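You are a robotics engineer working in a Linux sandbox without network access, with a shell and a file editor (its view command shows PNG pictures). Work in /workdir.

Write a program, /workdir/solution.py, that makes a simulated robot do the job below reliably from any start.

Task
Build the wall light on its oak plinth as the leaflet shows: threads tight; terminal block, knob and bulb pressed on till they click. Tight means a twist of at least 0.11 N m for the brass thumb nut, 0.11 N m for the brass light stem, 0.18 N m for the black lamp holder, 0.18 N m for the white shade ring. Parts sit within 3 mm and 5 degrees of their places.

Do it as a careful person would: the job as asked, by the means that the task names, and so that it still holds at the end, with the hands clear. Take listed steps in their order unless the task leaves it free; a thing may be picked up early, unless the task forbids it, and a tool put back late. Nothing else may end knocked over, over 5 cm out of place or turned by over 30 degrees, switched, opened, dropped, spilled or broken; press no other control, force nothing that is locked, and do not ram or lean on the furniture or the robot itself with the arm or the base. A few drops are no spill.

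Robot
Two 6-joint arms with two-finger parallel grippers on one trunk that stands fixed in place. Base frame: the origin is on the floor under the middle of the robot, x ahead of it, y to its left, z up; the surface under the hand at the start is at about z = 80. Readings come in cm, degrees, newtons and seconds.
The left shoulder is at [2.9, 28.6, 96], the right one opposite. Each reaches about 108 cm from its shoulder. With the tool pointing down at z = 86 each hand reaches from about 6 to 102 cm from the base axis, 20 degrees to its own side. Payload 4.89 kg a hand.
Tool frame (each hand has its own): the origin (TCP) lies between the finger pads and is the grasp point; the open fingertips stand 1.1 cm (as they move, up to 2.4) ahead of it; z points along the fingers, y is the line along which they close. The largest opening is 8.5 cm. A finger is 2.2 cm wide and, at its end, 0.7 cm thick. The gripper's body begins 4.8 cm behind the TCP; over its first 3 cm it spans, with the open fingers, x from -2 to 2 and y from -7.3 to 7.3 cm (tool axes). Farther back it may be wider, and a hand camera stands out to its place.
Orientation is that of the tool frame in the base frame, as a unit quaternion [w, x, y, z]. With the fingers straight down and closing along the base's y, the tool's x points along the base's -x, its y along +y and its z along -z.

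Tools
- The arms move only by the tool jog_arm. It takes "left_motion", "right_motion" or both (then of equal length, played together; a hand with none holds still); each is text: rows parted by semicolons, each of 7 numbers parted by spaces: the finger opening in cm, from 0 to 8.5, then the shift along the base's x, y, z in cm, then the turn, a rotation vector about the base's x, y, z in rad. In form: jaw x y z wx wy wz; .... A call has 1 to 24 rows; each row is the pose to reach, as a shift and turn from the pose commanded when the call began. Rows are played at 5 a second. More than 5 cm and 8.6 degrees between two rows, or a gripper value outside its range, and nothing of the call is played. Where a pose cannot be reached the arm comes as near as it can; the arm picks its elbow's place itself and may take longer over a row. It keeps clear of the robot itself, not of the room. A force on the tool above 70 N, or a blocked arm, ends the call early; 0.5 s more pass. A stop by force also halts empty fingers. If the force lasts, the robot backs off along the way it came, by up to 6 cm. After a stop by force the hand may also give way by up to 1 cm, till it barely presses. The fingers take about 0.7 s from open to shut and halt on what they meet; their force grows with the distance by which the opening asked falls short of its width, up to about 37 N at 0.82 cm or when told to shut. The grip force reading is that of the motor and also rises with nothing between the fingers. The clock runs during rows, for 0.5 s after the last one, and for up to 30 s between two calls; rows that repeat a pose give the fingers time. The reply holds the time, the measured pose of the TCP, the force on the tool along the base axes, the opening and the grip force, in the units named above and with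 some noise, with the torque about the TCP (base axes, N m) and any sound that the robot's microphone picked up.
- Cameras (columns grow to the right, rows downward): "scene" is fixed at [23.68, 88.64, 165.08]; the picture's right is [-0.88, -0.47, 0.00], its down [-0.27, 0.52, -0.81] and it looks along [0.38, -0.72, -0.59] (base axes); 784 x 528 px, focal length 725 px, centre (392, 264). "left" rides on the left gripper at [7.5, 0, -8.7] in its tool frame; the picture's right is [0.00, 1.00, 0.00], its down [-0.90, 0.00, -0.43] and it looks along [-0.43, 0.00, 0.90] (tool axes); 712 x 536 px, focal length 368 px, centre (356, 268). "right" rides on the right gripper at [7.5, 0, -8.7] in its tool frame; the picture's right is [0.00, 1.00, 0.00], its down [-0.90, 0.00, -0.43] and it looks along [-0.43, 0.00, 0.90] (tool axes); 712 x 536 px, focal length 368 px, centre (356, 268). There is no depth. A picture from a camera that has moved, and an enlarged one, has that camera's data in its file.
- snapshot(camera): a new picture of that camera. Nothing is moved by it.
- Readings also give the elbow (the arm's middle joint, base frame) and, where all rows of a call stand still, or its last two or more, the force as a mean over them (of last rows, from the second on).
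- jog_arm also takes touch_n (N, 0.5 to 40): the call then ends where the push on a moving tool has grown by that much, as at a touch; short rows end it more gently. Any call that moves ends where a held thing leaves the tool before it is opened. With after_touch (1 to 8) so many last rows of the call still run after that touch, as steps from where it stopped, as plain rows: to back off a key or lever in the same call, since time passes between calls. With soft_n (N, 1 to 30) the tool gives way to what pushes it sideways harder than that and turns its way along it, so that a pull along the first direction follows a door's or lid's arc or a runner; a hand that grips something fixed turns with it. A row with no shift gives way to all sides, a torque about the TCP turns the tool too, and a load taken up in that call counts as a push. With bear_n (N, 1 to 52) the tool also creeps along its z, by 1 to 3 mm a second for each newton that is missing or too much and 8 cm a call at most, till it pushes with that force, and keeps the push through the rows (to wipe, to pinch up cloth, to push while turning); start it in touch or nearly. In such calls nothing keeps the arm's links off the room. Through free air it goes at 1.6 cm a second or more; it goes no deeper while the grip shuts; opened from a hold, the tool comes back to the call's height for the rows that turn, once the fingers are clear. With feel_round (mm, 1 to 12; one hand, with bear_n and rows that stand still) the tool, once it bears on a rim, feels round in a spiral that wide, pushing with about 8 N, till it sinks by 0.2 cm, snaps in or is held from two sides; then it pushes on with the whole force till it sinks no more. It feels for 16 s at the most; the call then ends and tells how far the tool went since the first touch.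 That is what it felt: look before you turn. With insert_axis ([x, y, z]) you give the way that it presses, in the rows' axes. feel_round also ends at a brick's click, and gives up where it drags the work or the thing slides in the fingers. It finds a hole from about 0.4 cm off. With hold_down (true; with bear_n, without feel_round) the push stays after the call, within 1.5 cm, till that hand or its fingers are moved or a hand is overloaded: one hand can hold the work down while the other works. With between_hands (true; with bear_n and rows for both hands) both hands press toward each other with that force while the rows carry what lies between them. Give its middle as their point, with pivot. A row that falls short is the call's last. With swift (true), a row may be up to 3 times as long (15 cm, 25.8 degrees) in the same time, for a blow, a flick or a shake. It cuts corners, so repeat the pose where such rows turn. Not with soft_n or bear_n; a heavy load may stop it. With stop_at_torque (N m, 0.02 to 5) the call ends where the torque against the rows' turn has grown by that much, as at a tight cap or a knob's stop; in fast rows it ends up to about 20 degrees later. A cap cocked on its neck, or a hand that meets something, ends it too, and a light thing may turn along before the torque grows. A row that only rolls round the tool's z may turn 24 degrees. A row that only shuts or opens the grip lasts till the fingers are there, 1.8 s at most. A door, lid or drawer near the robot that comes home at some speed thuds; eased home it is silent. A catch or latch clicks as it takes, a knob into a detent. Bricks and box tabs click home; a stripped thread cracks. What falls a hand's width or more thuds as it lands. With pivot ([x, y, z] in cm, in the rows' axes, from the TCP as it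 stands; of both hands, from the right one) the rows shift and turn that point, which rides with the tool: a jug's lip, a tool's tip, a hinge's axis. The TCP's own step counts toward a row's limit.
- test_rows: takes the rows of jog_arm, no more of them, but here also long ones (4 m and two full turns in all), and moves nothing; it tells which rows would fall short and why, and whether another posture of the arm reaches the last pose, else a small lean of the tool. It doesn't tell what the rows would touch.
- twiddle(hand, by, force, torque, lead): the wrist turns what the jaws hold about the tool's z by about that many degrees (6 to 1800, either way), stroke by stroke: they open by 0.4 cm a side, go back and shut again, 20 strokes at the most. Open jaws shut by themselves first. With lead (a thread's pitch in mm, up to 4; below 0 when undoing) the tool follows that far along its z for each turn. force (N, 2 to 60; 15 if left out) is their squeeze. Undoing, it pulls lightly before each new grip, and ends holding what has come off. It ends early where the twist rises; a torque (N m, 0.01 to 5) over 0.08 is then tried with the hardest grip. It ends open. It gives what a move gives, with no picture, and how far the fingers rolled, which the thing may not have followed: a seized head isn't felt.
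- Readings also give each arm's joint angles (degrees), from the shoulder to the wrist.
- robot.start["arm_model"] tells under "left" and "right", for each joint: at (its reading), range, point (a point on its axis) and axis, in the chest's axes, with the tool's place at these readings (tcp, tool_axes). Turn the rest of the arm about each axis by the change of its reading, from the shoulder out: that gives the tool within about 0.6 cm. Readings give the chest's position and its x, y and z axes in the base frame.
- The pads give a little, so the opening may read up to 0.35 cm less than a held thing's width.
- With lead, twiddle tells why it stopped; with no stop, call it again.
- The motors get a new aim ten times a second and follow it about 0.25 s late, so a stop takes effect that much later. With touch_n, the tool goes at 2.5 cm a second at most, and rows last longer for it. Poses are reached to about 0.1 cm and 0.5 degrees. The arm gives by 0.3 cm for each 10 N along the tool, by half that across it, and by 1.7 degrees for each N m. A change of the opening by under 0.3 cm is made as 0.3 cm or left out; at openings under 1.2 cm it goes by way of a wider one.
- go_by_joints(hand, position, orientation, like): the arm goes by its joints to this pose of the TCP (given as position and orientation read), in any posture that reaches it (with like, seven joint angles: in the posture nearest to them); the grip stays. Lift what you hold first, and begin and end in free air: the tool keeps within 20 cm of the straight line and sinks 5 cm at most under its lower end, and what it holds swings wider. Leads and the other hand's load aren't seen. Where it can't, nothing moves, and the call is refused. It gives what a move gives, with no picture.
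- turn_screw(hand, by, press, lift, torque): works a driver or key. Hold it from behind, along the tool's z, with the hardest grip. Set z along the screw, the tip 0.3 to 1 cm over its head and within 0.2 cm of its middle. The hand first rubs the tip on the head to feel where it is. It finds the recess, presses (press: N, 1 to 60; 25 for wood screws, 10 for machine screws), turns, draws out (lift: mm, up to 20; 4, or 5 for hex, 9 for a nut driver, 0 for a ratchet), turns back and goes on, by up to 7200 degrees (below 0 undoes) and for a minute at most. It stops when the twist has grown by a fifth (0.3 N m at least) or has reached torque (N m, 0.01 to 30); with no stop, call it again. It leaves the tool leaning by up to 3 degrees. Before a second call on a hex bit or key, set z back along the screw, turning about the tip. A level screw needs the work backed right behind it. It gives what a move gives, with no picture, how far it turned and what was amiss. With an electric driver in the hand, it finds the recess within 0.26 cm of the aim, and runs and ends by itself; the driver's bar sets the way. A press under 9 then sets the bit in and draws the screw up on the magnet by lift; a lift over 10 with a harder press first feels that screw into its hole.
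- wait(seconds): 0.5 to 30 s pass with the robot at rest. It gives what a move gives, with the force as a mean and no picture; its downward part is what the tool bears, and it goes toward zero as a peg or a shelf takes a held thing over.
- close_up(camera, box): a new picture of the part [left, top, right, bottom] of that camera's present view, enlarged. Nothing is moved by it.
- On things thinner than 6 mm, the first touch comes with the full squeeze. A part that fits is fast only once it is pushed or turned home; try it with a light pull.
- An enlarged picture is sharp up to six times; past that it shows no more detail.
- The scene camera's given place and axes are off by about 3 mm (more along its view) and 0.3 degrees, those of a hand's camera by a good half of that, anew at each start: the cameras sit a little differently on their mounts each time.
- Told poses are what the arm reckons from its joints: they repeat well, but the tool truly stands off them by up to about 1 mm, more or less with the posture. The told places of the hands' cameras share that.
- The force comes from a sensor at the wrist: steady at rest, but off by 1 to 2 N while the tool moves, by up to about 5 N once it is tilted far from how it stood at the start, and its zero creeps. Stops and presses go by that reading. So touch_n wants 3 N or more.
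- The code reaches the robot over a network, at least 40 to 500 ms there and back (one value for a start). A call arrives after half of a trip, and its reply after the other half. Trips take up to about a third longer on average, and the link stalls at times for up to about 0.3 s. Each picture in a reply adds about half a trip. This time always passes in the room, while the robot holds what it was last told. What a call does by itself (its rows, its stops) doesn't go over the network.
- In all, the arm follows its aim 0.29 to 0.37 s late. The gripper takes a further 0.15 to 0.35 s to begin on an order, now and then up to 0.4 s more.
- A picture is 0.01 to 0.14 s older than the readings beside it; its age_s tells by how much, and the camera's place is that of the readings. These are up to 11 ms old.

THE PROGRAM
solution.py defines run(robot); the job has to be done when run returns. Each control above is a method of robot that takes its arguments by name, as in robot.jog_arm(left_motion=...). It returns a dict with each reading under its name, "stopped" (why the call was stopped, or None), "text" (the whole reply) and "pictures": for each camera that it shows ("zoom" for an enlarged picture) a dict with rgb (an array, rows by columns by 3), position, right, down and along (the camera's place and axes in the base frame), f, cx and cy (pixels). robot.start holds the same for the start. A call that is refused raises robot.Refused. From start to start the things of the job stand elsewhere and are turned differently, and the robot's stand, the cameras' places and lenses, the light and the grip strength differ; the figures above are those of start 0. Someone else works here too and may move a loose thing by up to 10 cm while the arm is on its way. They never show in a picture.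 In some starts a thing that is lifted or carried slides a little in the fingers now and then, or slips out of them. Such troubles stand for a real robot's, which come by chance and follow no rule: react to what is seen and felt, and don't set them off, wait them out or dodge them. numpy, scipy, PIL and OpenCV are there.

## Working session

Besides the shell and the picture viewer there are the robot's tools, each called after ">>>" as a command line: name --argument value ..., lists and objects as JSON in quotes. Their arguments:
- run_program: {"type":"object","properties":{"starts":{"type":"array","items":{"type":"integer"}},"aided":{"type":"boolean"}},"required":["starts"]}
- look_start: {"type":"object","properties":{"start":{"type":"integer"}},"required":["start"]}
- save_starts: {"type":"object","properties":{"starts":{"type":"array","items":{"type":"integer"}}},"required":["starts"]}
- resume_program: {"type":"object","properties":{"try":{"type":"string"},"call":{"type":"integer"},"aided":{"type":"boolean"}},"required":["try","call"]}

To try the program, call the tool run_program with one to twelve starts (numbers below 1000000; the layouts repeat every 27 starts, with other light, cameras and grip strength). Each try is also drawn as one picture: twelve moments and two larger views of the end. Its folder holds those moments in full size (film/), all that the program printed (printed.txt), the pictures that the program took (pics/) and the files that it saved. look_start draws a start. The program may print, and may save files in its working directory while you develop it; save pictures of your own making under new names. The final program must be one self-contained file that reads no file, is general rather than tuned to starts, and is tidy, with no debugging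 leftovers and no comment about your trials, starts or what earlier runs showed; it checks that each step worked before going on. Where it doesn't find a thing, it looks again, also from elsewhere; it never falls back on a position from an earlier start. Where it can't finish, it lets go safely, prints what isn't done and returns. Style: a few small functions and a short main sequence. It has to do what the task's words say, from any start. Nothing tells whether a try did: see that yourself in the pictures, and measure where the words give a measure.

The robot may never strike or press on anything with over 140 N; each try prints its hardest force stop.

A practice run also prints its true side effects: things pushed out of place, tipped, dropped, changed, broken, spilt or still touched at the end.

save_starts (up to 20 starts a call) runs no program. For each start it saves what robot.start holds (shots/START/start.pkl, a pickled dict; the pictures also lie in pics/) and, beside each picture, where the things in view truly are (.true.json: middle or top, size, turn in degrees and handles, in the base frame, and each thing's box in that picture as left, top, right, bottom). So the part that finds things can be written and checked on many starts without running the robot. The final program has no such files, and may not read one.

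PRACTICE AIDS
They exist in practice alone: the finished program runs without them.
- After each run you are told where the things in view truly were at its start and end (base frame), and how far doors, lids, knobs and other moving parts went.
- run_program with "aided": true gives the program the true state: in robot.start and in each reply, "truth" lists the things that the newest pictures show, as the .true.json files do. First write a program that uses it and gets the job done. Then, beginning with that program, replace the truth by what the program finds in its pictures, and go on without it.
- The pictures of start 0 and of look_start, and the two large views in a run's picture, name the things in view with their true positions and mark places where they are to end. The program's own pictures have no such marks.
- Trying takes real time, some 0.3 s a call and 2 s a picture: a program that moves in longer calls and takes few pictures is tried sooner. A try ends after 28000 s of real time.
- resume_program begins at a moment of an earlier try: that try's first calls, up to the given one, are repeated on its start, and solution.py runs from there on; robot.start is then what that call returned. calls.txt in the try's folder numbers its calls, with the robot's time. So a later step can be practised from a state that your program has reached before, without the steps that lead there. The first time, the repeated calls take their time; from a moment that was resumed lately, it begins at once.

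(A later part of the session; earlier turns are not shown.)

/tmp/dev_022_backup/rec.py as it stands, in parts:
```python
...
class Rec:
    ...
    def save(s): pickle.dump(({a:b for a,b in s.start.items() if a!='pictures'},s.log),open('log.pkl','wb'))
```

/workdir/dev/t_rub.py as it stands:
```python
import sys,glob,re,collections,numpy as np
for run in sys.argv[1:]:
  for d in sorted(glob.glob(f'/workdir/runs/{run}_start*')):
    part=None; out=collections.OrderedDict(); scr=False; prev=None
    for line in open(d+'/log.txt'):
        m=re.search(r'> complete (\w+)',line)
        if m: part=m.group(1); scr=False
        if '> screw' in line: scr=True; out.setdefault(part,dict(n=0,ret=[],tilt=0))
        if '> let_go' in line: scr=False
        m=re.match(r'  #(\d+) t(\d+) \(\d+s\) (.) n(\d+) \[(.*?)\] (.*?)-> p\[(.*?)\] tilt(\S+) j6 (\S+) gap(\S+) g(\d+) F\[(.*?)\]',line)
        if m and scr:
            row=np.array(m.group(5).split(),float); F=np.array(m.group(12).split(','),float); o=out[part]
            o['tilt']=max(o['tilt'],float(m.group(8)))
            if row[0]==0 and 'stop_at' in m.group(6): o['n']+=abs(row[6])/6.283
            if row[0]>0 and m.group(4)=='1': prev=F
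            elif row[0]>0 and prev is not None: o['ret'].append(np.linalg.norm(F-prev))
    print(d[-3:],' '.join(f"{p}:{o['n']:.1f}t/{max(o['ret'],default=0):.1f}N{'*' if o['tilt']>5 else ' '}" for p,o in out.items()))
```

>>> run_program --starts '[293,294,295,296,297,298,299,300,301,303,306,317]'

```text
start 293: the program ran to its end; ended at 1006 s after 579 calls; force stops 0; side effects: none; picture: runs/030_start293/film.png
truly, at the start (base frame, cm): brass cover rose middle [86.5, 18.5, 83.4], turned -90.0 degrees; brass gallery cup middle [83.1, 34.4, 80.6], turned -55.0 degrees; green enamel shade middle [85.5, -21.5, 82.4], turned -90.0 degrees; lever terminal block middle [66.5, 22.3, 81.4], turned -1.0 degrees; brass thumb nut middle [71.2, 7.6, 81.7], turned 81.0 degrees; brass thumb nut middle [68.2, 33.9, 80.8], turned 12.0 degrees; black dimmer knob middle [69.9, -6.4, 81.7], turned 136.0 degrees; brass light stem middle [75.7, 17.5, 81.8], turned -40.0 degrees; black lamp holder middle [61.8, -10.5, 82.2], turned 98.0 degrees; white shade ring middle [72.8, -29.4, 81.5], turned 147.0 degrees; opal globe bulb middle [58.6, -19.0, 81.9], turned 120.0 degrees; oak moulding middle [72.0, -44.0, 84.0], turned -90.0 degrees; glue gun switch middle [80.0, -62.0, 94.9], turned to -8.0 degrees (shut -8.0, open 8.0); green block battery middle [79.0, -38.0, 80.8], turned -90.0 degrees; smoke detector test button middle [84.8, -43.0, 83.4], slid to -0.0 (shut 0.0, open 0.4); grey block battery middle [89.0, -43.0, 83.9], turned -90.0 degrees
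truly, at the end (base frame, cm): brass cover rose middle [81.1, 2.3, 85.6], turned -90.0 degrees; brass gallery cup middle [81.0, 2.3, 93.3], turned -90.0 degrees; green enamel shade middle [81.0, 2.4, 96.8], turned -57.0 degrees; lever terminal block middle [81.0, 2.4, 84.0], turned -90.0 degrees; brass thumb nut middle [81.0, 6.0, 86.5], turned -3.0 degrees; brass thumb nut middle [80.9, -1.2, 86.5], turned -71.0 degrees; black dimmer knob middle [80.9, -6.3, 84.3], turned 166.0 degrees; brass light stem middle [81.1, 2.3, 90.5], turned 114.0 degrees; black lamp holder middle [81.1, 2.3, 95.0], turned 64.0 degrees; white shade ring middle [81.1, 2.3, 96.1], turned 168.0 degrees; opal globe bulb middle [81.1, 2.3, 99.3], turned 180.0 degrees
truly, parts that move: glue gun switch turns from -8 (shut) to 8 (open) degrees: -8 at the start, -8 to -8 on the way, -8 at the end; smoke detector test button slides from 0 (shut) to 4 (open) mm: -0 at the start, -0 to -0 on the way, -0 at the end; glue gun trigger slides from 0 (shut) to 12 (open) mm: -0 at the start, -0 to -0 on the way, -0 at the end; drill driver chuck turns from 0 (shut) to 360 (open) degrees: -0 at the start, -0 to -0 on the way, -0 at the end; drill driver trigger slides from 0 (shut) to 8 (open) mm: -0 at the start, -0 to -0 on the way, -0 at the end; drill driver direction switch slides from 0 (shut) to 8 (open) mm: 0 at the start, 0 to 0 on the way, 0 at the end; drill driver battery release button slides from 0 (shut) to 4 (open) mm: -0 at the start, -0 to -0 on the way, -0 at the end; arbor press ram slides from 0 (shut) to 40 (open) mm: -0 at the start, -0 to -0 on the way, -0 at the end
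The wall light is built.

start 294: the program ran to its end; ended at 915 s after 533 calls; force stops 0; side effects: none; picture: runs/030_start294/film.png
truly, at the start (base frame, cm): brass cover rose middle [89.3, 18.6, 83.4], turned 54.0 degrees; brass gallery cup middle [77.0, 33.9, 80.6], turned -39.0 degrees; green enamel shade middle [85.5, -21.5, 82.4], turned -90.0 degrees; lever terminal block middle [66.5, 19.7, 81.4], turned -162.0 degrees; brass thumb nut middle [75.4, 13.6, 81.7], turned -84.0 degrees; brass thumb nut middle [69.0, 25.1, 81.7], turned 81.0 degrees; black dimmer knob middle [64.3, 2.4, 80.8], turned 5.0 degrees; brass light stem middle [85.4, 30.1, 81.8], turned 19.0 degrees; black lamp holder middle [59.6, -7.1, 82.2], turned 82.0 degrees; white shade ring middle [68.9, -33.2, 80.6], turned 24.0 degrees; opal globe bulb middle [62.4, -19.9, 81.9], turned 119.0 degrees; oak moulding middle [72.0, -44.0, 84.0], turned -90.0 degrees; green block battery middle [79.0, -38.0, 80.8], turned -90.0 degrees; smoke detector test button middle [84.8, -43.0, 83.4], slid to -0.0 (shut 0.0, open 0.4); glue gun switch middle [80.0, -62.0, 94.9], turned to -8.0 degrees (shut -8.0, open 8.0); glue gun trigger middle [79.1, -60.5, 88.5], slid to -0.0 (shut 0.0, open 1.2)
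truly, at the end (base frame, cm): brass cover rose middle [81.1, 2.4, 85.6], turned 90.0 degrees; brass gallery cup middle [81.1, 2.4, 93.3], turned -68.0 degrees; green enamel shade middle [81.0, 2.5, 96.8], turned -57.0 degrees; lever terminal block middle [81.0, 2.5, 84.0], turned -91.0 degrees; brass thumb nut middle [81.0, 6.1, 86.5], turned -139.0 degrees; brass thumb nut middle [81.0, -1.1, 86.5], turned -4.0 degrees; black dimmer knob middle [81.0, -6.2, 84.3], turned -55.0 degrees; brass light stem middle [81.1, 2.4, 90.5], turned 75.0 degrees; black lamp holder middle [81.1, 2.4, 95.0], turned 62.0 degrees; white shade ring middle [81.1, 2.4, 96.1], turned 41.0 degrees; opal globe bulb middle [81.1, 2.4, 99.3], turned 179.0 degrees
truly, parts that move: smoke detector test button slides from 0 (shut) to 4 (open) mm: -0 at the start, -0 to -0 on the way, -0 at the end; glue gun switch turns from -8 (shut) to 8 (open) degrees: -8 at the start, -8 to -8 on the way, -8 at the end; glue gun trigger slides from 0 (shut) to 12 (open) mm: -0 at the start, -0 to -0 on the way, -0 at the end; drill driver chuck turns from 0 (shut) to 360 (open) degrees: -0 at the start, -0 to -0 on the way, -0 at the end; drill driver direction switch slides from 0 (shut) to 8 (open) mm: 0 at the start, 0 to 0 on the way, 0 at the end; laser level switch turns from -8 (shut) to 8 (open) degrees: -8 at the start, -8 to -8 on the way, -8 at the end; drill driver trigger slides from 0 (shut) to 8 (open) mm: -0 at the start, -0 to -0 on the way, -0 at the end; drill driver battery release button slides from 0 (shut) to 4 (open) mm: -0 at the start, -0 to -0 on the way, -0 at the end
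The wall light is built.

start 295: the program ran to its end; ended at 1065 s after 587 calls; force stops 0; side effects: none; picture: runs/030_start295/film.png
truly, at the start (base frame, cm): brass cover rose middle [91.5, 23.5, 83.4], turned -90.0 degrees; brass gallery cup middle [81.5, 20.0, 81.5], turned -90.0 degrees; green enamel shade middle [90.5, -16.5, 82.4], turned -90.0 degrees; lever terminal block middle [87.8, 35.5, 81.6], turned -17.0 degrees; brass thumb nut middle [70.8, 18.6, 80.8], turned 51.0 degrees; brass thumb nut middle [73.8, 38.7, 80.8], turned 104.0 degrees; black dimmer knob middle [66.2, -0.5, 80.8], turned 71.0 degrees; brass light stem middle [72.9, 25.0, 81.8], turned -90.0 degrees; black lamp holder middle [69.3, -10.0, 82.2], turned 104.0 degrees; white shade ring middle [74.1, -21.5, 81.5], turned 165.0 degrees; opal globe bulb middle [76.5, -15.2, 84.1], turned -90.0 degrees; oak moulding middle [77.0, -39.0, 84.0], turned -90.0 degrees; drill driver chuck middle [93.7, 46.0, 100.7], turned to -0.0 degrees (shut 0.0, open 360.0); green block battery middle [84.0, -33.0, 80.8], turned -90.0 degrees
truly, at the end (base frame, cm): brass cover rose middle [86.0, 7.4, 85.6], turned -91.0 degrees; brass gallery cup middle [85.9, 7.4, 93.3], turned -90.0 degrees; green enamel shade middle [85.9, 7.4, 96.8], turned -109.0 degrees; lever terminal block middle [85.9, 7.5, 84.0], turned -90.0 degrees; brass thumb nut middle [85.9, 3.9, 86.5], turned -34.0 degrees; brass thumb nut middle [85.9, 11.1, 86.5], turned 20.0 degrees; black dimmer knob middle [85.9, -1.2, 84.3], turned 101.0 degrees; brass light stem middle [86.0, 7.4, 90.5], turned 105.0 degrees; black lamp holder middle [86.0, 7.4, 95.0], turned 99.0 degrees; white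 shade ring middle [86.0, 7.4, 96.1], turned -178.0 degrees; opal globe bulb middle [86.0, 7.4, 99.3], turned -75.0 degrees
truly, parts that move: drill driver chuck turns from 0 (shut) to 360 (open) degrees: -0 at the start, -0 to -0 on the way, -0 at the end; drill driver trigger slides from 0 (shut) to 8 (open) mm: -0 at the start, -0 to -0 on the way, -0 at the end; drill driver direction switch slides from 0 (shut) to 8 (open) mm: 0 at the start, 0 to 0 on the way, 0 at the end; glue gun trigger slides from 0 (shut) to 12 (open) mm: -0 at the start, -0 to -0 on the way, -0 at the end; arbor press lever turns from 0 (shut) to 100 (open) degrees: -0 at the start, -0 to -0 on the way, -0 at the end; arbor press ram slides from 0 (shut) to 40 (open) mm: -0 at the start, -0 to -0 on the way, -0 at the end; glue gun switch turns from -8 (shut) to 8 (open) degrees: -8 at the start, -8 to -8 on the way, -8 at the end; smoke detector test button slides from 0 (shut) to 4 (open) mm: -0 at the start, -0 to -0 on the way, -0 at the end
The wall light is built.

start 296: the program ran to its end; ended at 972 s after 543 calls; force stops 0; side effects: none; picture: runs/030_start296/film.png
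truly, at the start (base frame, cm): brass cover rose middle [86.5, 18.5, 83.4], turned -90.0 degrees; brass gallery cup middle [76.9, 17.3, 81.5], turned -174.0 degrees; green enamel shade middle [85.5, -21.5, 82.4], turned -90.0 degrees; lever terminal block middle [83.3, 26.9, 81.6], turned 173.0 degrees; brass thumb nut middle [67.8, 18.0, 81.7], turned -138.0 degrees; brass thumb nut middle [66.7, 32.0, 80.8], turned 5.0 degrees; black dimmer knob middle [63.4, -12.1, 80.8], turned 117.0 degrees; brass light stem middle [87.4, 30.7, 81.8], turned 64.0 degrees; black lamp holder middle [60.4, -3.7, 82.2], turned -150.0 degrees; white shade ring middle [67.8, -27.8, 81.5], turned 3.0 degrees; opal globe bulb middle [71.5, -20.2, 84.1], turned -90.0 degrees; oak moulding middle [72.0, -44.0, 84.0], turned -90.0 degrees; green block battery middle [79.0, -38.0, 80.8], turned -90.0 degrees; smoke detector test button middle [84.8, -43.0, 83.4], slid to -0.0 (shut 0.0, open 0.4); smoke detector middle [87.0, -43.0, 81.5], turned -90.0 degrees; grey block battery middle [89.0, -43.0, 83.9], turned -90.0 degrees
truly, at the end (base frame, cm): brass cover rose middle [81.2, 2.3, 85.6], turned -90.0 degrees; brass gallery cup middle [81.2, 2.3, 93.3], turned 170.0 degrees; green enamel shade middle [81.2, 2.3, 96.8], turned -56.0 degrees; lever terminal block middle [81.1, 2.5, 84.0], turned 90.0 degrees; brass thumb nut middle [81.1, 6.1, 86.5], turned 137.0 degrees; brass thumb nut middle [81.1, -1.1, 86.5], turned -35.0 degrees; brass light stem middle [81.2, 2.3, 90.5], turned 104.0 degrees; black lamp holder middle [81.2, 2.3, 95.0], turned -163.0 degrees; white shade ring middle [81.2, 2.3, 96.1], turned -8.0 degrees; opal globe bulb middle [81.2, 2.3, 99.3], turned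 -76.0 degrees
truly, parts that move: smoke detector test button slides from 0 (shut) to 4 (open) mm: -0 at the start, -0 to -0 on the way, -0 at the end; drill driver chuck turns from 0 (shut) to 360 (open) degrees: -0 at the start, -0 to -0 on the way, -0 at the end; drill driver direction switch slides from 0 (shut) to 8 (open) mm: 0 at the start, 0 to 0 on the way, 0 at the end; drill driver trigger slides from 0 (shut) to 8 (open) mm: -0 at the start, -0 to -0 on the way, -0 at the end; drill driver battery release button slides from 0 (shut) to 4 (open) mm: -0 at the start, -0 to -0 on the way, -0 at the end; arbor press lever turns from 0 (shut) to 100 (open) degrees: -0 at the start, -0 to -0 on the way, -0 at the end; glue gun switch turns from -8 (shut) to 8 (open) degrees: -8 at the start, -8 to -8 on the way, -8 at the end; arbor press ram slides from 0 (shut) to 40 (open) mm: -0 at the start, -0 to -0 on the way, -0 at the end
The wall light is built.

start 297: the program ran to its end; ended at 1112 s after 544 calls; force stops 0; side effects: none; picture: runs/030_start297/film.png
truly, at the start (base frame, cm): brass cover rose middle [89.1, 5.8, 83.4], turned -90.0 degrees; brass gallery cup middle [76.5, 5.0, 81.5], turned -90.0 degrees; green enamel shade middle [87.9, -33.5, 82.4], turned 2.0 degrees; lever terminal block middle [70.2, 7.7, 81.6], turned 101.0 degrees; brass thumb nut middle [87.8, 16.7, 81.7], turned 113.0 degrees; brass thumb nut middle [64.7, 21.3, 80.8], turned -21.0 degrees; black dimmer knob middle [67.4, -11.6, 81.7], turned -90.0 degrees; brass light stem middle [83.2, 23.5, 80.9], turned 99.0 degrees; black lamp holder middle [54.2, -14.0, 82.2], turned -99.0 degrees; white shade ring middle [73.1, -44.0, 80.6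], turned 178.0 degrees; opal globe bulb middle [57.3, -29.2, 81.9], turned 32.0 degrees; oak moulding middle [72.0, -54.0, 84.0], turned -90.0 degrees; green block battery middle [79.0, -48.0, 80.8], turned -90.0 degrees; smoke detector test button middle [84.8, -53.0, 83.4], slid to -0.0 (shut 0.0, open 0.4); oak light plinth middle [81.0, -10.0, 83.9], turned -90.0 degrees; wall light kit board middle [81.0, -10.0, 81.0], turned -90.0 degrees
truly, at the end (base frame, cm): brass cover rose middle [81.2, -7.5, 85.6], turned -90.0 degrees; brass gallery cup middle [81.2, -7.6, 93.3], turned -105.0 degrees; green enamel shade middle [81.2, -7.4, 96.8], turned -1.0 degrees; lever terminal block middle [81.1, -7.4, 84.0], turned 90.0 degrees; brass thumb nut middle [81.1, -3.8, 86.5], turned 29.0 degrees; brass thumb nut middle [81.1, -11.0, 86.5], turned -121.0 degrees; black dimmer knob middle [81.1, -16.1, 84.3], turned -61.0 degrees; brass light stem middle [81.2, -7.5, 90.5], turned -149.0 degrees; black lamp holder middle [81.2, -7.5, 95.0], turned -133.0 degrees; white shade ring middle [81.2, -7.5, 96.1], turned 174.0 degrees; opal globe bulb middle [81.2, -7.5, 99.3], turned 105.0 degrees
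truly, parts that move: smoke detector test button slides from 0 (shut) to 4 (open) mm: -0 at the start, -0 to -0 on the way, -0 at the end; drill driver chuck turns from 0 (shut) to 360 (open) degrees: -0 at the start, -0 to -0 on the way, -0 at the end; drill driver battery release button slides from 0 (shut) to 4 (open) mm: -0 at the start, -0 to -0 on the way, -0 at the end; drill driver trigger slides from 0 (shut) to 8 (open) mm: -0 at the start, -0 to -0 on the way, -0 at the end; drill driver direction switch slides from 0 (shut) to 8 (open) mm: 0 at the start, 0 to 0 on the way, 0 at the end; arbor press lever turns from 0 (shut) to 100 (open) degrees: -0 at the start, -0 to -0 on the way, -0 at the end; arbor press ram slides from 0 (shut) to 40 (open) mm: -0 at the start, -0 to -0 on the way, -0 at the end; glue gun switch turns from -8 (shut) to 8 (open) degrees: -8 at the start, -8 to -8 on the way, -8 at the end
The wall light is built.

start 298: the program ran to its end; ended at 927 s after 534 calls; force stops 0; side effects: none; picture: runs/030_start298/film.png
truly, at the start (base frame, cm): brass cover rose middle [86.5, 13.5, 83.4], turned -90.0 degrees; brass gallery cup middle [76.3, 15.0, 81.5], turned 18.0 degrees; green enamel shade middle [84.8, -25.7, 82.4], turned 77.0 degrees; lever terminal block middle [69.9, 16.9, 81.6], turned 66.0 degrees; brass thumb nut middle [83.5, 24.3, 81.7], turned 66.0 degrees; brass thumb nut middle [62.8, 27.0, 80.8], turned 47.0 degrees; black dimmer knob middle [64.8, -4.4, 80.8], turned 84.0 degrees; brass light stem middle [62.1, -0.1, 80.9], turned 14.0 degrees; black lamp holder middle [59.9, -11.2, 82.2], turned -144.0 degrees; white shade ring middle [68.2, -38.6, 80.6], turned -19.0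 degrees; opal globe bulb middle [71.5, -25.2, 84.1], turned -90.0 degrees; oak moulding middle [72.0, -49.0, 84.0], turned -90.0 degrees; green block battery middle [79.0, -43.0, 80.8], turned -90.0 degrees; oak light plinth middle [81.0, -5.0, 83.9], turned -90.0 degrees; wall light kit board middle [81.0, -5.0, 81.0], turned -90.0 degrees; drill driver chuck middle [88.7, 36.0, 100.7], turned to -0.0 degrees (shut 0.0, open 360.0)
truly, at the end (base frame, cm): brass cover rose middle [81.1, -2.7, 85.6], turned -90.0 degrees; brass gallery cup middle [81.1, -2.7, 93.3], turned -1.0 degrees; green enamel shade middle [81.1, -2.6, 96.8], turned 91.0 degrees; lever terminal block middle [81.0, -2.6, 84.0], turned 91.0 degrees; brass thumb nut middle [81.0, 1.0, 86.5], turned -13.0 degrees; brass thumb nut middle [81.0, -6.2, 86.5], turned -37.0 degrees; black dimmer knob middle [81.1, -11.3, 84.3], turned 40.0 degrees; brass light stem middle [81.1, -2.7, 90.5], turned 44.0 degrees; black lamp holder middle [81.1, -2.7, 95.0], turned -178.0 degrees; white shade ring middle [81.1, -2.7, 96.1], turned -18.0 degrees; opal globe bulb middle [81.1, -2.7, 99.3], turned -74.0 degrees
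truly, parts that move: drill driver chuck turns from 0 (shut) to 360 (open) degrees: -0 at the start, -0 to -0 on the way, -0 at the end; drill driver trigger slides from 0 (shut) to 8 (open) mm: -0 at the start, -0 to -0 on the way, -0 at the end; drill driver direction switch slides from 0 (shut) to 8 (open) mm: 0 at the start, 0 to 0 on the way, 0 at the end; arbor press lever turns from 0 (shut) to 100 (open) degrees: -0 at the start, -0 to -0 on the way, -0 at the end; arbor press ram slides from 0 (shut) to 40 (open) mm: -0 at the start, -0 to -0 on the way, -0 at the end; glue gun switch turns from -8 (shut) to 8 (open) degrees: -8 at the start, -8 to -8 on the way, -8 at the end; smoke detector test button slides from 0 (shut) to 4 (open) mm: -0 at the start, -0 to -0 on the way, -0 at the end; glue gun trigger slides from 0 (shut) to 12 (open) mm: -0 at the start, -0 to -0 on the way, -0 at the end
The wall light is built.

start 299: the program ran to its end; ended at 1224 s after 784 calls; force stops 0; side effects: none; picture: runs/030_start299/film.png
truly, at the start (base frame, cm): brass cover rose middle [89.6, 21.2, 83.4], turned 84.0 degrees; brass gallery cup middle [78.0, 34.2, 80.6], turned -127.0 degrees; green enamel shade middle [88.8, -21.7, 82.4], turned 100.0 degrees; lever terminal block middle [66.5, 5.2, 81.4], turned 6.0 degrees; brass thumb nut middle [69.9, 9.9, 81.7], turned 97.0 degrees; brass thumb nut middle [66.1, 26.5, 80.8], turned 7.0 degrees; black dimmer knob middle [59.4, -6.6, 80.8], turned 70.0 degrees; brass light stem middle [90.9, 40.3, 80.9], turned -117.0 degrees; black lamp holder middle [70.2, -10.6, 83.1], turned 31.0 degrees; white shade ring middle [67.3, -25.8, 81.5], turned -66.0 degrees; opal globe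 bulb middle [60.4, -21.2, 81.9], turned -127.0 degrees; oak moulding middle [72.0, -44.0, 84.0], turned -90.0 degrees; green block battery middle [79.0, -38.0, 80.8], turned -90.0 degrees; smoke detector test button middle [84.8, -43.0, 83.4], slid to -0.0 (shut 0.0, open 0.4); grey block battery middle [89.0, -43.0, 83.9], turned -90.0 degrees; smoke detector middle [87.0, -43.0, 81.5], turned -90.0 degrees
truly, at the end (base frame, cm): brass cover rose middle [81.1, 2.3, 85.6], turned 89.0 degrees; brass gallery cup middle [81.1, 2.3, 93.3], turned -158.0 degrees; green enamel shade middle [81.1, 2.4, 96.8], turned 135.0 degrees; lever terminal block middle [81.1, 2.4, 84.0], turned 90.0 degrees; brass thumb nut middle [81.1, 6.0, 86.5], turned 6.0 degrees; brass thumb nut middle [81.0, -1.2, 86.5], turned -83.0 degrees; black dimmer knob middle [81.0, -6.3, 84.3], turned 100.0 degrees; brass light stem middle [81.1, 2.3, 90.5], turned -74.0 degrees; black lamp holder middle [81.1, 2.3, 95.0], turned 1.0 degrees; white shade ring middle [81.1, 2.3, 96.1], turned -77.0 degrees; opal globe bulb middle [81.1, 2.3, 99.3], turned -39.0 degrees
truly, parts that move: smoke detector test button slides from 0 (shut) to 4 (open) mm: -0 at the start, -0 to -0 on the way, -0 at the end; drill driver chuck turns from 0 (shut) to 360 (open) degrees: -0 at the start, -0 to -0 on the way, -0 at the end; drill driver direction switch slides from 0 (shut) to 8 (open) mm: 0 at the start, 0 to 0 on the way, 0 at the end; drill driver trigger slides from 0 (shut) to 8 (open) mm: -0 at the start, -0 to -0 on the way, -0 at the end; drill driver battery release button slides from 0 (shut) to 4 (open) mm: -0 at the start, -0 to -0 on the way, -0 at the end; arbor press lever turns from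 0 (shut) to 100 (open) degrees: -0 at the start, -0 to -0 on the way, -0 at the end; glue gun switch turns from -8 (shut) to 8 (open) degrees: -8 at the start, -8 to -8 on the way, -8 at the end; arbor press ram slides from 0 (shut) to 40 (open) mm: -0 at the start, -0 to -0 on the way, -0 at the end
stem: it slipped out of the fingers
The wall light is built.

start 300: the program ran to its end; ended at 1083 s after 559 calls; force stops 0; side effects: none; picture: runs/030_start300/film.png
truly, at the start (base frame, cm): brass cover rose middle [91.5, 23.5, 83.4], turned -90.0 degrees; brass gallery cup middle [80.0, 39.4, 80.6], turned 153.0 degrees; green enamel shade middle [92.3, -17.7, 82.4], turned 102.0 degrees; lever terminal block middle [91.7, 34.6, 81.6], turned -172.0 degrees; brass thumb nut middle [75.1, 18.4, 81.7], turned 146.0 degrees; brass thumb nut middle [65.3, 30.6, 80.8], turned 96.0 degrees; black dimmer knob middle [68.4, -9.1, 80.8], turned -175.0 degrees; brass light stem middle [79.8, 29.8, 81.8], turned 1.0 degrees; black lamp holder middle [75.3, 8.0, 83.1], turned 178.0 degrees; white shade ring middle [63.9, -20.4, 80.6], turned 83.0 degrees; opal globe bulb middle [76.5, -15.2, 84.1], turned -90.0 degrees; oak light plinth middle [86.0, 5.0, 83.9], turned -90.0 degrees; wall light kit board middle [86.0, 5.0, 81.0], turned -90.0 degrees; oak moulding middle [77.0, -39.0, 84.0], turned -90.0 degrees
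truly, at the end (base frame, cm): brass cover rose middle [86.0, 7.2, 85.6], turned -91.0 degrees; brass gallery cup middle [85.9, 7.2, 93.3], turned 123.0 degrees; green enamel shade middle [85.9, 7.2, 96.8], turned 81.0 degrees; lever terminal block middle [85.9, 7.4, 84.0], turned 90.0 degrees; brass thumb nut middle [85.9, 11.0, 86.5], turned 68.0 degrees; brass thumb nut middle [85.9, 3.8, 86.5], turned 14.0 degrees; black dimmer knob middle [85.9, -1.3, 84.3], turned -116.0 degrees; brass light stem middle [86.0, 7.2, 90.5], turned 75.0 degrees; black lamp holder middle [86.0, 7.2, 95.0], turned 155.0 degrees; white shade ring middle [86.0, 7.2, 96.1], turned 79.0 degrees; opal globe bulb middle [86.0, 7.2, 99.3], turned -75.0 degrees
truly, parts that move: drill driver chuck turns from 0 (shut) to 360 (open) degrees: -0 at the start, -0 to -0 on the way, -0 at the end; drill driver trigger slides from 0 (shut) to 8 (open) mm: -0 at the start, -0 to -0 on the way, -0 at the end; drill driver direction switch slides from 0 (shut) to 8 (open) mm: 0 at the start, 0 to 0 on the way, 0 at the end; glue gun trigger slides from 0 (shut) to 12 (open) mm: -0 at the start, -0 to -0 on the way, -0 at the end; arbor press lever turns from 0 (shut) to 100 (open) degrees: -0 at the start, -0 to -0 on the way, -0 at the end; arbor press ram slides from 0 (shut) to 40 (open) mm: -0 at the start, -0 to -0 on the way, -0 at the end; glue gun switch turns from -8 (shut) to 8 (open) degrees: -8 at the start, -8 to -8 on the way, -8 at the end; smoke detector test button slides from 0 (shut) to 4 (open) mm: -0 at the start, -0 to -0 on the way, -0 at the end
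The wall light is built.

start 301: the program ran to its end; ended at 1096 s after 601 calls; force stops 0; side effects: none; picture: runs/030_start301/film.png
truly, at the start (base frame, cm): brass cover rose middle [86.5, 8.5, 83.4], turned -90.0 degrees; brass gallery cup middle [72.6, 3.1, 81.5], turned 156.0 degrees; green enamel shade middle [87.4, -32.3, 82.4], turned -81.0 degrees; lever terminal block middle [91.2, 17.0, 81.6], turned 107.0 degrees; brass thumb nut middle [75.2, 9.7, 81.7], turned -169.0 degrees; brass thumb nut middle [68.3, 20.7, 81.7], turned -60.0 degrees; black dimmer knob middle [67.2, -17.8, 81.7], turned 92.0 degrees; brass light stem middle [69.2, 11.0, 81.8], turned 23.0 degrees; black lamp holder middle [59.8, -24.5, 82.2], turned 149.0 degrees; white shade ring middle [65.9, -39.3, 81.2], turned -64.0 degrees; opal globe bulb middle [71.5, -30.2, 84.1], turned -90.0 degrees; oak moulding middle [72.0, -54.0, 84.0], turned -90.0 degrees; drill driver chuck middle [88.7, 31.0, 100.7], turned to -0.0 degrees (shut 0.0, open 360.0); green block battery middle [79.0, -48.0, 80.8], turned -90.0 degrees
truly, at the end (base frame, cm): brass cover rose middle [81.3, -7.5, 85.6], turned -90.0 degrees; brass gallery cup middle [81.3, -7.6, 93.3], turned 150.0 degrees; green enamel shade middle [81.3, -7.4, 96.8], turned -56.0 degrees; lever terminal block middle [81.2, -7.4, 84.0], turned 90.0 degrees; brass thumb nut middle [81.2, -3.8, 86.5], turned 139.0 degrees; brass thumb nut middle [81.2, -11.0, 86.5], turned -50.0 degrees; black dimmer knob middle [81.2, -16.1, 84.3], turned 152.0 degrees; brass light stem middle [81.3, -7.5, 90.5], turned 90.0 degrees; black lamp holder middle [81.3, -7.5, 95.0], turned 138.0 degrees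; white shade ring middle [81.3, -7.5, 96.1], turned -51.0 degrees; opal globe bulb middle [81.3, -7.5, 99.3], turned -76.0 degrees
truly, parts that move: drill driver chuck turns from 0 (shut) to 360 (open) degrees: -0 at the start, -0 to -0 on the way, -0 at the end; drill driver trigger slides from 0 (shut) to 8 (open) mm: -0 at the start, -0 to -0 on the way, -0 at the end; drill driver direction switch slides from 0 (shut) to 8 (open) mm: 0 at the start, 0 to 0 on the way, 0 at the end; drill driver battery release button slides from 0 (shut) to 4 (open) mm: -0 at the start, -0 to -0 on the way, -0 at the end; arbor press lever turns from 0 (shut) to 100 (open) degrees: -0 at the start, -0 to -0 on the way, -0 at the end; arbor press ram slides from 0 (shut) to 40 (open) mm: -0 at the start, -0 to -0 on the way, -0 at the end; smoke detector test button slides from 0 (shut) to 4 (open) mm: -0 at the start, -0 to -0 on the way, -0 at the end; glue gun switch turns from -8 (shut) to 8 (open) degrees: -8 at the start, -8 to -8 on the way, -8 at the end
The wall light is built.

start 303: the program ran to its end; ended at 1188 s after 633 calls; force stops 0; side effects: none; picture: runs/030_start303/film.png
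truly, at the start (base frame, cm): brass cover rose middle [88.8, 22.1, 83.4], turned 75.0 degrees; brass gallery cup middle [93.1, 33.4, 81.5], turned -38.0 degrees; green enamel shade middle [90.5, -16.5, 82.4], turned -90.0 degrees; lever terminal block middle [71.3, 19.6, 81.3], turned 3.0 degrees; brass thumb nut middle [72.3, 13.0, 81.7], turned -126.0 degrees; brass thumb nut middle [74.0, 32.7, 81.7], turned 2.0 degrees; black dimmer knob middle [70.8, -3.5, 81.3], turned -137.0 degrees; brass light stem middle [74.7, 38.7, 81.2], turned -21.0 degrees; black lamp holder middle [74.8, 5.8, 83.1], turned -96.0 degrees; white shade ring middle [71.1, -27.1, 81.1], turned 71.0 degrees; opal globe bulb middle [65.5, -11.3, 81.9], turned 107.0 degrees; oak moulding middle [77.0, -39.0, 84.0], turned -90.0 degrees; green block battery middle [84.0, -33.0, 80.8], turned -90.0 degrees; oak light plinth middle [86.0, 5.0, 83.9], turned -90.0 degrees; wall light kit board middle [86.0, 5.0, 81.0], turned -90.0 degrees
truly, at the end (base frame, cm): brass cover rose middle [86.1, 7.3, 85.6], turned 89.0 degrees; brass gallery cup middle [86.1, 7.3, 93.3], turned -55.0 degrees; green enamel shade middle [86.1, 7.2, 96.8], turned -113.0 degrees; lever terminal block middle [86.0, 7.4, 84.0], turned -91.0 degrees; brass thumb nut middle [86.0, 3.8, 86.5], turned -119.0 degrees; brass thumb nut middle [86.0, 11.0, 86.5], turned -80.0 degrees; black dimmer knob middle [86.0, -1.3, 84.3], turned -77.0 degrees; brass light stem middle [86.1, 7.3, 90.5], turned 134.0 degrees; black lamp holder middle [86.1, 7.3, 95.0], turned -120.0 degrees; white shade ring middle [86.1, 7.3, 96.1], turned 74.0 degrees; opal globe bulb middle [86.1, 7.3, 99.3], turned 179.0 degrees
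truly, parts that move: drill driver chuck turns from 0 (shut) to 360 (open) degrees: -0 at the start, -0 to -0 on the way, -0 at the end; drill driver trigger slides from 0 (shut) to 8 (open) mm: -0 at the start, -0 to -0 on the way, -0 at the end; drill driver direction switch slides from 0 (shut) to 8 (open) mm: 0 at the start, 0 to 0 on the way, 0 at the end; drill driver battery release button slides from 0 (shut) to 4 (open) mm: -0 at the start, -0 to -0 on the way, -0 at the end; glue gun switch turns from -8 (shut) to 8 (open) degrees: -8 at the start, -8 to -8 on the way, -8 at the end; glue gun trigger slides from 0 (shut) to 12 (open) mm: -0 at the start, -0 to -0 on the way, -0 at the end; arbor press lever turns from 0 (shut) to 100 (open) degrees: -0 at the start, -0 to -0 on the way, -0 at the end; arbor press ram slides from 0 (shut) to 40 (open) mm: -0 at the start, -0 to -0 on the way, -0 at the end
The wall light is built.

start 306: the program ran to its end; ended at 1078 s after 537 calls; force stops 0; side effects: none; picture: runs/030_start306/film.png
truly, at the start (base frame, cm): brass cover rose middle [89.0, 28.2, 83.4], turned -8.0 degrees; brass gallery cup middle [70.9, 28.4, 81.2], turned 179.0 degrees; green enamel shade middle [90.5, -11.5, 82.4], turned -90.0 degrees; lever terminal block middle [74.1, 17.2, 81.6], turned 51.0 degrees; brass thumb nut middle [80.4, 33.8, 81.7], turned 123.0 degrees; brass thumb nut middle [64.4, 36.1, 80.8], turned -72.0 degrees; black dimmer knob middle [74.3, 3.9, 81.7], turned -139.0 degrees; brass light stem middle [85.3, 43.4, 81.2], turned 88.0 degrees; black lamp holder middle [68.5, 0.2, 82.2], turned -65.0 degrees; white shade ring middle [71.3, -23.8, 80.6], turned 178.0 degrees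; opal globe bulb middle [65.4, -13.6, 81.9], turned 93.0 degrees; oak moulding middle [77.0, -34.0, 84.0], turned -90.0 degrees; green block battery middle [84.0, -28.0, 80.8], turned -90.0 degrees
truly, at the end (base frame, cm): brass cover rose middle [86.1, 12.4, 85.6], turned -91.0 degrees; brass gallery cup middle [86.1, 12.4, 93.3], turned 163.0 degrees; green enamel shade middle [86.1, 12.5, 96.8], turned -80.0 degrees; lever terminal block middle [86.0, 12.5, 84.0], turned 90.0 degrees; brass thumb nut middle [86.1, 16.1, 86.5], turned 41.0 degrees; brass thumb nut middle [86.0, 8.9, 86.5], turned -155.0 degrees; black dimmer knob middle [86.0, 3.8, 84.3], turned 161.0 degrees; brass light stem middle [86.1, 12.4, 90.5], turned 106.0 degrees; black lamp holder middle [86.1, 12.4, 95.0], turned -81.0 degrees; white shade ring middle [86.1, 12.4, 96.1], turned 153.0 degrees; opal globe bulb middle [86.1, 12.4, 99.3], turned -150.0 degrees
truly, parts that move: drill driver chuck turns from 0 (shut) to 360 (open) degrees: -0 at the start, -0 to -0 on the way, -0 at the end; drill driver trigger slides from 0 (shut) to 8 (open) mm: -0 at the start, -0 to -0 on the way, -0 at the end; drill driver direction switch slides from 0 (shut) to 8 (open) mm: 0 at the start, 0 to 0 on the way, 0 at the end; drill driver battery release button slides from 0 (shut) to 4 (open) mm: -0 at the start, -0 to -0 on the way, -0 at the end; glue gun switch turns from -8 (shut) to 8 (open) degrees: -8 at the start, -8 to -8 on the way, -8 at the end; glue gun trigger slides from 0 (shut) to 12 (open) mm: -0 at the start, -0 to -0 on the way, -0 at the end; arbor press lever turns from 0 (shut) to 100 (open) degrees: -0 at the start, -0 to -0 on the way, -0 at the end; arbor press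 ram slides from 0 (shut) to 40 (open) mm: -0 at the start, -0 to -0 on the way, -0 at the end
The wall light is built.

start 317: the program ran to its end; ended at 1009 s after 550 calls; force stops 0; side effects: none; picture: runs/030_start317/film.png
truly, at the start (base frame, cm): brass cover rose middle [86.5, 13.5, 83.4], turned -90.0 degrees; brass gallery cup middle [76.7, 18.9, 81.5], turned 161.0 degrees; green enamel shade middle [85.5, -26.5, 82.4], turned -90.0 degrees; lever terminal block middle [66.0, 1.0, 81.2], turned 178.0 degrees; brass thumb nut middle [84.8, 22.3, 81.7], turned 129.0 degrees; brass thumb nut middle [72.5, 27.6, 80.8], turned 179.0 degrees; black dimmer knob middle [62.8, -15.5, 80.8], turned -129.0 degrees; brass light stem middle [69.0, 16.9, 81.8], turned 84.0 degrees; black lamp holder middle [68.8, -4.8, 83.1], turned 111.0 degrees; white shade ring middle [54.0, -32.0, 80.6], turned -15.0 degrees; opal globe bulb middle [71.5, -25.2, 84.1], turned -90.0 degrees; drill driver chuck middle [88.7, 36.0, 100.7], turned to -0.0 degrees (shut 0.0, open 360.0); oak light plinth middle [81.0, -5.0, 83.9], turned -90.0 degrees; oak moulding middle [72.0, -49.0, 84.0], turned -90.0 degrees; wall light kit board middle [81.0, -5.0, 81.0], turned -90.0 degrees; green block battery middle [79.0, -43.0, 80.8], turned -90.0 degrees
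truly, at the end (base frame, cm): brass cover rose middle [81.2, -2.7, 85.6], turned -91.0 degrees; brass gallery cup middle [81.1, -2.7, 93.3], turned 146.0 degrees; green enamel shade middle [81.2, -2.6, 96.8], turned -72.0 degrees; lever terminal block middle [81.1, -2.6, 84.0], turned 89.0 degrees; brass thumb nut middle [81.1, 1.0, 86.5], turned 46.0 degrees; brass thumb nut middle [81.0, -6.2, 86.5], turned 167.0 degrees; black dimmer knob middle [81.0, -11.3, 84.3], turned -69.0 degrees; brass light stem middle [81.2, -2.7, 90.5], turned 60.0 degrees; black lamp holder middle [81.2, -2.7, 95.0], turned 82.0 degrees; white shade ring middle [81.2, -2.7, 96.1], turned -26.0 degrees; opal globe bulb middle [81.2, -2.7, 99.3], turned -75.0 degrees
truly, parts that move: drill driver chuck turns from 0 (shut) to 360 (open) degrees: -0 at the start, -0 to -0 on the way, -0 at the end; drill driver trigger slides from 0 (shut) to 8 (open) mm: -0 at the start, -0 to -0 on the way, -0 at the end; drill driver direction switch slides from 0 (shut) to 8 (open) mm: 0 at the start, 0 to 0 on the way, 0 at the end; arbor press ram slides from 0 (shut) to 40 (open) mm: -0 at the start, -0 to -0 on the way, -0 at the end; smoke detector test button slides from 0 (shut) to 4 (open) mm: -0 at the start, -0 to -0 on the way, -0 at the end; arbor press lever turns from 0 (shut) to 100 (open) degrees: -0 at the start, -0 to -0 on the way, -0 at the end; glue gun switch turns from -8 (shut) to 8 (open) degrees: -8 at the start, -8 to -8 on the way, -8 at the end; fluted dowel slides from 0 (shut) to 25 (open) mm: 0 at the start, 0 to 0 on the way, 0 at the end
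The wall light is built.
```

```bash
cd /workdir; cp -r dev/p*.py dev/old/v029/ 2>/dev/null; mkdir -p dev/old/v030; cp dev/p*.py dev/old/v030/
for s in 293 294 295 296 297 298 300 301; do echo "$s $(python3 dev/lg.py 030 $s 0 2000 | grep -E 'aim_at_place (bracket|rose)' | sed -E 's/.*aim_at_place ([a-z]+).*p\[ *([-0-9.]+) +([-0-9.]+).*yaw ([-0-9.]+).*/\1(\2,\3,\4)/' | tr '\n' ' ')"; done; python3 dev/t_rub.py 030; ls runs/030_start296/ov | head -40 | tr '\n' ' '
```

```text
293 bracket(80.94,2.53,90.0) bracket(80.83,2.41,90.0) rose(80.79,2.38,90.0) rose(80.89,2.31,90.2) rose(81.03,2.36,90.2) 
294 bracket(81.03,2.49,89.9) bracket(81.03,2.49,90.0) rose(81.03,2.53,90.1) rose(81.13,2.5,89.8) rose(81.15,2.46,89.8) 
295 bracket(85.91,7.65,90.1) bracket(85.88,7.57,90.1) rose(85.91,7.56,89.8) rose(85.91,7.53,89.7) rose(86.01,7.51,89.7) 
296 bracket(81.01,2.49,90.0) bracket(81.07,2.51,89.9) rose(81.06,2.47,89.8) rose(81.2,2.35,89.7) rose(81.25,2.35,89.7) 
297 bracket(81.03,-7.52,90.0) bracket(81.01,-7.47,89.9) rose(81.07,-7.47,90.0) rose(81.14,-7.59,89.9) rose(81.13,-7.55,89.9) 
298 bracket(81.,-2.63,90.0) bracket(80.9,-2.69,90.0) rose(80.92,-2.72,90.2) rose(81.02,-2.75,90.5) rose(81.16,-2.77,90.5) 
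300 bracket(85.96,7.46,90.0) bracket(85.94,7.42,90.0) rose(85.93,7.38,89.7) rose(85.95,7.29,89.5) rose(85.95,7.19,89.5) 
301 bracket(81.03,-7.5,89.9) bracket(81.15,-7.52,90.0) rose(81.18,-7.45,89.9) rose(81.27,-7.5,89.5) rose(81.32,-7.56,89.5) 
293 nut1:6.5t/1.5N  nut2:6.6t/2.7N  stem:4.4t/1.6N  holder:4.0t/1.1N  ring:3.1t/0.9N 
294 nut1:6.5t/1.0N  nut2:6.6t/3.2N  stem:4.1t/0.9N  holder:4.1t/0.9N  ring:3.1t/0.9N 
295 nut1:6.5t/0.8N  nut2:6.6t/2.9N  stem:4.0t/0.6N  holder:4.0t/0.6N  ring:3.4t/1.2N*
296 nut1:6.5t/1.5N  nut2:6.6t/2.3N  stem:4.1t/1.3N  holder:4.0t/1.1N  ring:3.1t/0.7N 
297 nut1:6.6t/0.9N  nut2:6.5t/3.1N  stem:4.0t/1.4N  holder:4.0t/1.2N  ring:3.4t/1.3N 
298 nut1:6.6t/2.1N  nut2:6.6t/2.4N  stem:4.1t/1.1N  holder:4.0t/1.7N  ring:3.8t/1.4N 
299 nut1:10.1t/1.2N  nut2:7.5t/2.3N  stem:4.1t/0.8N  holder:4.0t/1.0N  ring:3.1t/0.8N 
300 nut1:6.5t/1.1N  nut2:6.5t/2.3N  stem:4.0t/0.9N  holder:4.0t/0.7N  ring:3.4t/1.3N*
301 nut1:6.6t/1.5N  nut2:7.7t/5.3N  stem:4.0t/1.3N  holder:4.9t/1.3N  ring:3.2t/0.7N 
303 nut1:7.4t/1.6N  nut2:6.9t/2.3N  stem:4.0t/2.1N  holder:4.5t/2.3N* ring:3.4t/2.3N*
306 nut1:6.5t/0.8N  nut2:6.5t/3.2N  stem:4.0t/0.8N  holder:4.9t/0.7N  ring:3.1t/0.7N 
317 nut1:6.6t/2.6N  nut2:6.6t/3.4N  stem:4.0t/1.2N  holder:4.0t/0.8N  ring:3.1t/0.8N 
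001_0001_calibrate_pads.jpg 001_0001_calibrate_pads.pkl 002_0002_calibrate_pads.jpg 002_0002_calibrate_pads.pkl 003_0062_identify_block.jpg 003_0062_identify_block.pkl 004_0062_settle_block.jpg 004_0062_settle_block.pkl 005_0073_check_hold_block.jpg 005_0073_check_hold_block.pkl 006_0073_check_hold_block.jpg 006_0073_check_hold_block.pkl 007_0073_aim_at_place_bracket.jpg 007_0073_aim_at_place_bracket.pkl 008_0081_verify_block.jpg 008_0081_verify_block.pkl 009_0087_identify_rose.jpg 009_0087_identify_rose.pkl 010_0087_settle_rose.jpg 010_0087_settle_rose.pkl 011_0098_check_hold_rose.jpg 011_0098_check_hold_rose.pkl 012_0098_check_hold_rose.jpg 012_0098_check_hold_rose.pkl 013_0098_aim_at_place_bracket.jpg 013_0098_aim_at_place_bracket.pkl 014_0104_verify_rose.jpg 014_0104_verify_rose.pkl 015_0110_identify_nut.jpg 015_0110_identify_nut.pkl 016_0110_settle_nut.jpg 016_0110_settle_nut.pkl 017_0121_check_hold_nut.jpg 017_0121_check_hold_nut.pkl 018_0121_check_hold_nut.jpg 018_0121_check_hold_nut.pkl 019_0121_aim_at_place_rose.jpg 019_0121_aim_at_place_rose.pkl 020_0178_verify_nut.jpg 020_0178_verify_nut.pkl 
```

```bash
cd /workdir; python3 - <<'EOF'
from PIL import Image
import glob
fs=[f for f in sorted(glob.glob('runs/030_start296/ov/*.jpg')) if any(k in f for k in('019_','verify_nut','verify_rose'))]
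print(fs)
ims=[Image.open(f) for f in fs]
ims=[im.resize((int(im.width*420/im.height),420)) for im in ims]
W=max(ims[0].width,ims[1].width+ims[2].width)
out=Image.new('RGB',(1150,840))
out.paste(ims[1],(0,0)); out.paste(ims[0],(0,420)); out.paste(ims[2],(570,420))
out.save('/tmp/m.png')
EOF
python3 dev/lg.py 030 296 105 180 | grep -v TEST | cut -c1-170 | sed -n '14,34p'
```

```text
['runs/030_start296/ov/014_0104_verify_rose.jpg', 'runs/030_start296/ov/019_0121_aim_at_place_rose.jpg', 'runs/030_start296/ov/020_0178_verify_nut.jpg', 'runs/030_start296/ov/026_0249_verify_nut.jpg']
  #117 t177 l n10 [0.00 19.79 -13.25 7.59 0.00 -0.04 -1.05]  -> p[87.6, 4.69, 94.14] tilt2.4 j6 -44 gap1.56 g37 F[-0.5, 0.6, 0.2] M[-0.09, -0.06, 0.01]  
  #120 t180 l n4 [0.00 -6.58 1.41 -2.00 0.01 0.03 0.00]  -> p[80.96, 6.14, 92.15] tilt0.3 j6 -44 gap1.56 g36 F[0.2, 0.3, 0.0] M[-0.03, 0.03, 0.0]  
#121 t180 r404 fit 17 check_hold nut score 0.72 len 9.3 p[80.97  6.13 89.12] tilt 0.4 dir 127 yaw -59.9 moved [-0.    0.   -0.03] 0.1 deg
#121 t180 r404 fit 18 check_hold nut score 0.73 len 9.2 p[80.96  6.13 89.12] tilt 0.5 dir 64 yaw -59.9 moved [-0.02  0.   -0.02] 0.6 deg
#121 t180 r404 fit 19 aim_at_place rose score 0.47 len 107.1 p[81.06  2.47 83.07] tilt 0.0 dir 0 yaw 89.8 moved [-0.01 -0.04 -0.03] 0.1 deg
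#121 t180 r404 > lower left
  #122 t182 l n3 [0.00 0.12 -0.08 -0.02 0.01 0.00 -0.01]  -> p[81.14, 6.05, 92.12] tilt0.2 j6 -44 gap1.56 g37 F[0.1, -0.4, 0.0] M[0.05, 0.03, 0.01]  
  #123 t184 l n12 [0.00 0.00 0.00 -3.40 0.00 0.00 0.00] {touch_n: 3} -> p[81.11, 6.08, 89.7] tilt0.2 j6 -44 gap1.56 g37 F[-0.5, 0.0, -0.1] M[0.03, 0.04, 0.02] stopped in 
  #124 t186 l n5 [0.00 0.00 0.00 0.00 0.00 0.00 0.00] {bear_n: 4, } -> p[81.11, 6.09, 89.29] tilt0.3 j6 -44 gap1.56 g37 F[-2.2, 2.6, 1.4] M[0.08, 0.03, 0.01]  
  #125 t188 l n5 [0.00 0.00 0.00 0.00 0.00 0.00 0.00] {bear_n: 4, } -> p[81.09, 6.08, 89.19] tilt0.3 j6 -44 gap1.56 g36 F[-2.8, 3.8, 4.5] M[0.05, 0.14, 0.02]  
#125 t188 r426 < lower None height 0.46 off [0.03 0.01]
#125 t188 r426 > screw left
  #126 t190 l n8 [0.00 -0.00 0.00 -0.03 -0.01 0.01 -2.02] {stop_at_torque: 0.0825} -> p[81.11, 6.06, 89.16] tilt0.5 j6 -160 gap1.56 g37 F[-0.7, 1.1, 4.1] M[0.03, 0.12, 0.
  #127 t192 l n1 [2.40 0.00 0.00 0.00 0.00 0.00 0.00]  -> p[81.14, 6.05, 88.97] tilt0.5 j6 -160 gap2.45 g0 F[0.1, 0.5, 1.2] M[-0.08, 0.03, 0.04]  
  #128 t196 l n16 [2.40 -0.00 0.00 0.00 0.05 -0.02 5.58]  -> p[81.14, 6.06, 89.0] tilt0.7 j6 160 gap2.45 g0 F[0.0, -0.4, 0.5] M[0.06, 0.0, 0.0]  
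  #129 t197 l n3 [2.40 -0.06 0.01 -0.18 -0.00 -0.01 0.00]  -> p[81.11, 6.04, 88.8] tilt0.2 j6 160 gap2.45 g0 F[0.4, 0.3, 0.8] M[-0.04, 0.06, 0.03]  
  #130 t199 l n1 [0.00 0.00 0.00 0.00 0.00 0.00 0.00]  -> p[81.11, 6.04, 88.8] tilt0.2 j6 160 gap1.56 g37 F[0.3, 0.3, 0.8] M[-0.02, 0.02, 0.04]  
  #131 t203 l n16 [0.00 -0.00 -0.02 -0.07 0.00 0.00 -5.59] {stop_at_torque: 0.0825} -> p[81.12, 6.07, 88.71] tilt0.3 j6 -160 gap1.56 g37 F[-0.1, 0.5, 1.3] M[-0.1, -0.04, 
  #132 t204 l n1 [2.40 0.00 0.00 0.00 0.00 0.00 0.00]  -> p[81.11, 6.07, 88.71] tilt0.3 j6 -160 gap2.48 g0 F[0.0, 0.8, 0.7] M[-0.12, -0.01, 0.02]  
  #133 t208 l n16 [2.40 0.00 0.03 0.00 0.00 0.00 5.58]  -> p[81.13, 6.08, 88.75] tilt0.4 j6 160 gap2.48 g0 F[0.7, 0.3, 1.0] M[-0.05, 0.1, 0.01]  
  #134 t210 l n3 [2.40 0.00 -0.01 0.07 0.00 0.00 0.00]  -> p[81.12, 6.08, 88.73] tilt0.3 j6 160 gap2.48 g0 F[0.6, -0.1, 0.8] M[0.0, 0.1, 0.02]  
```

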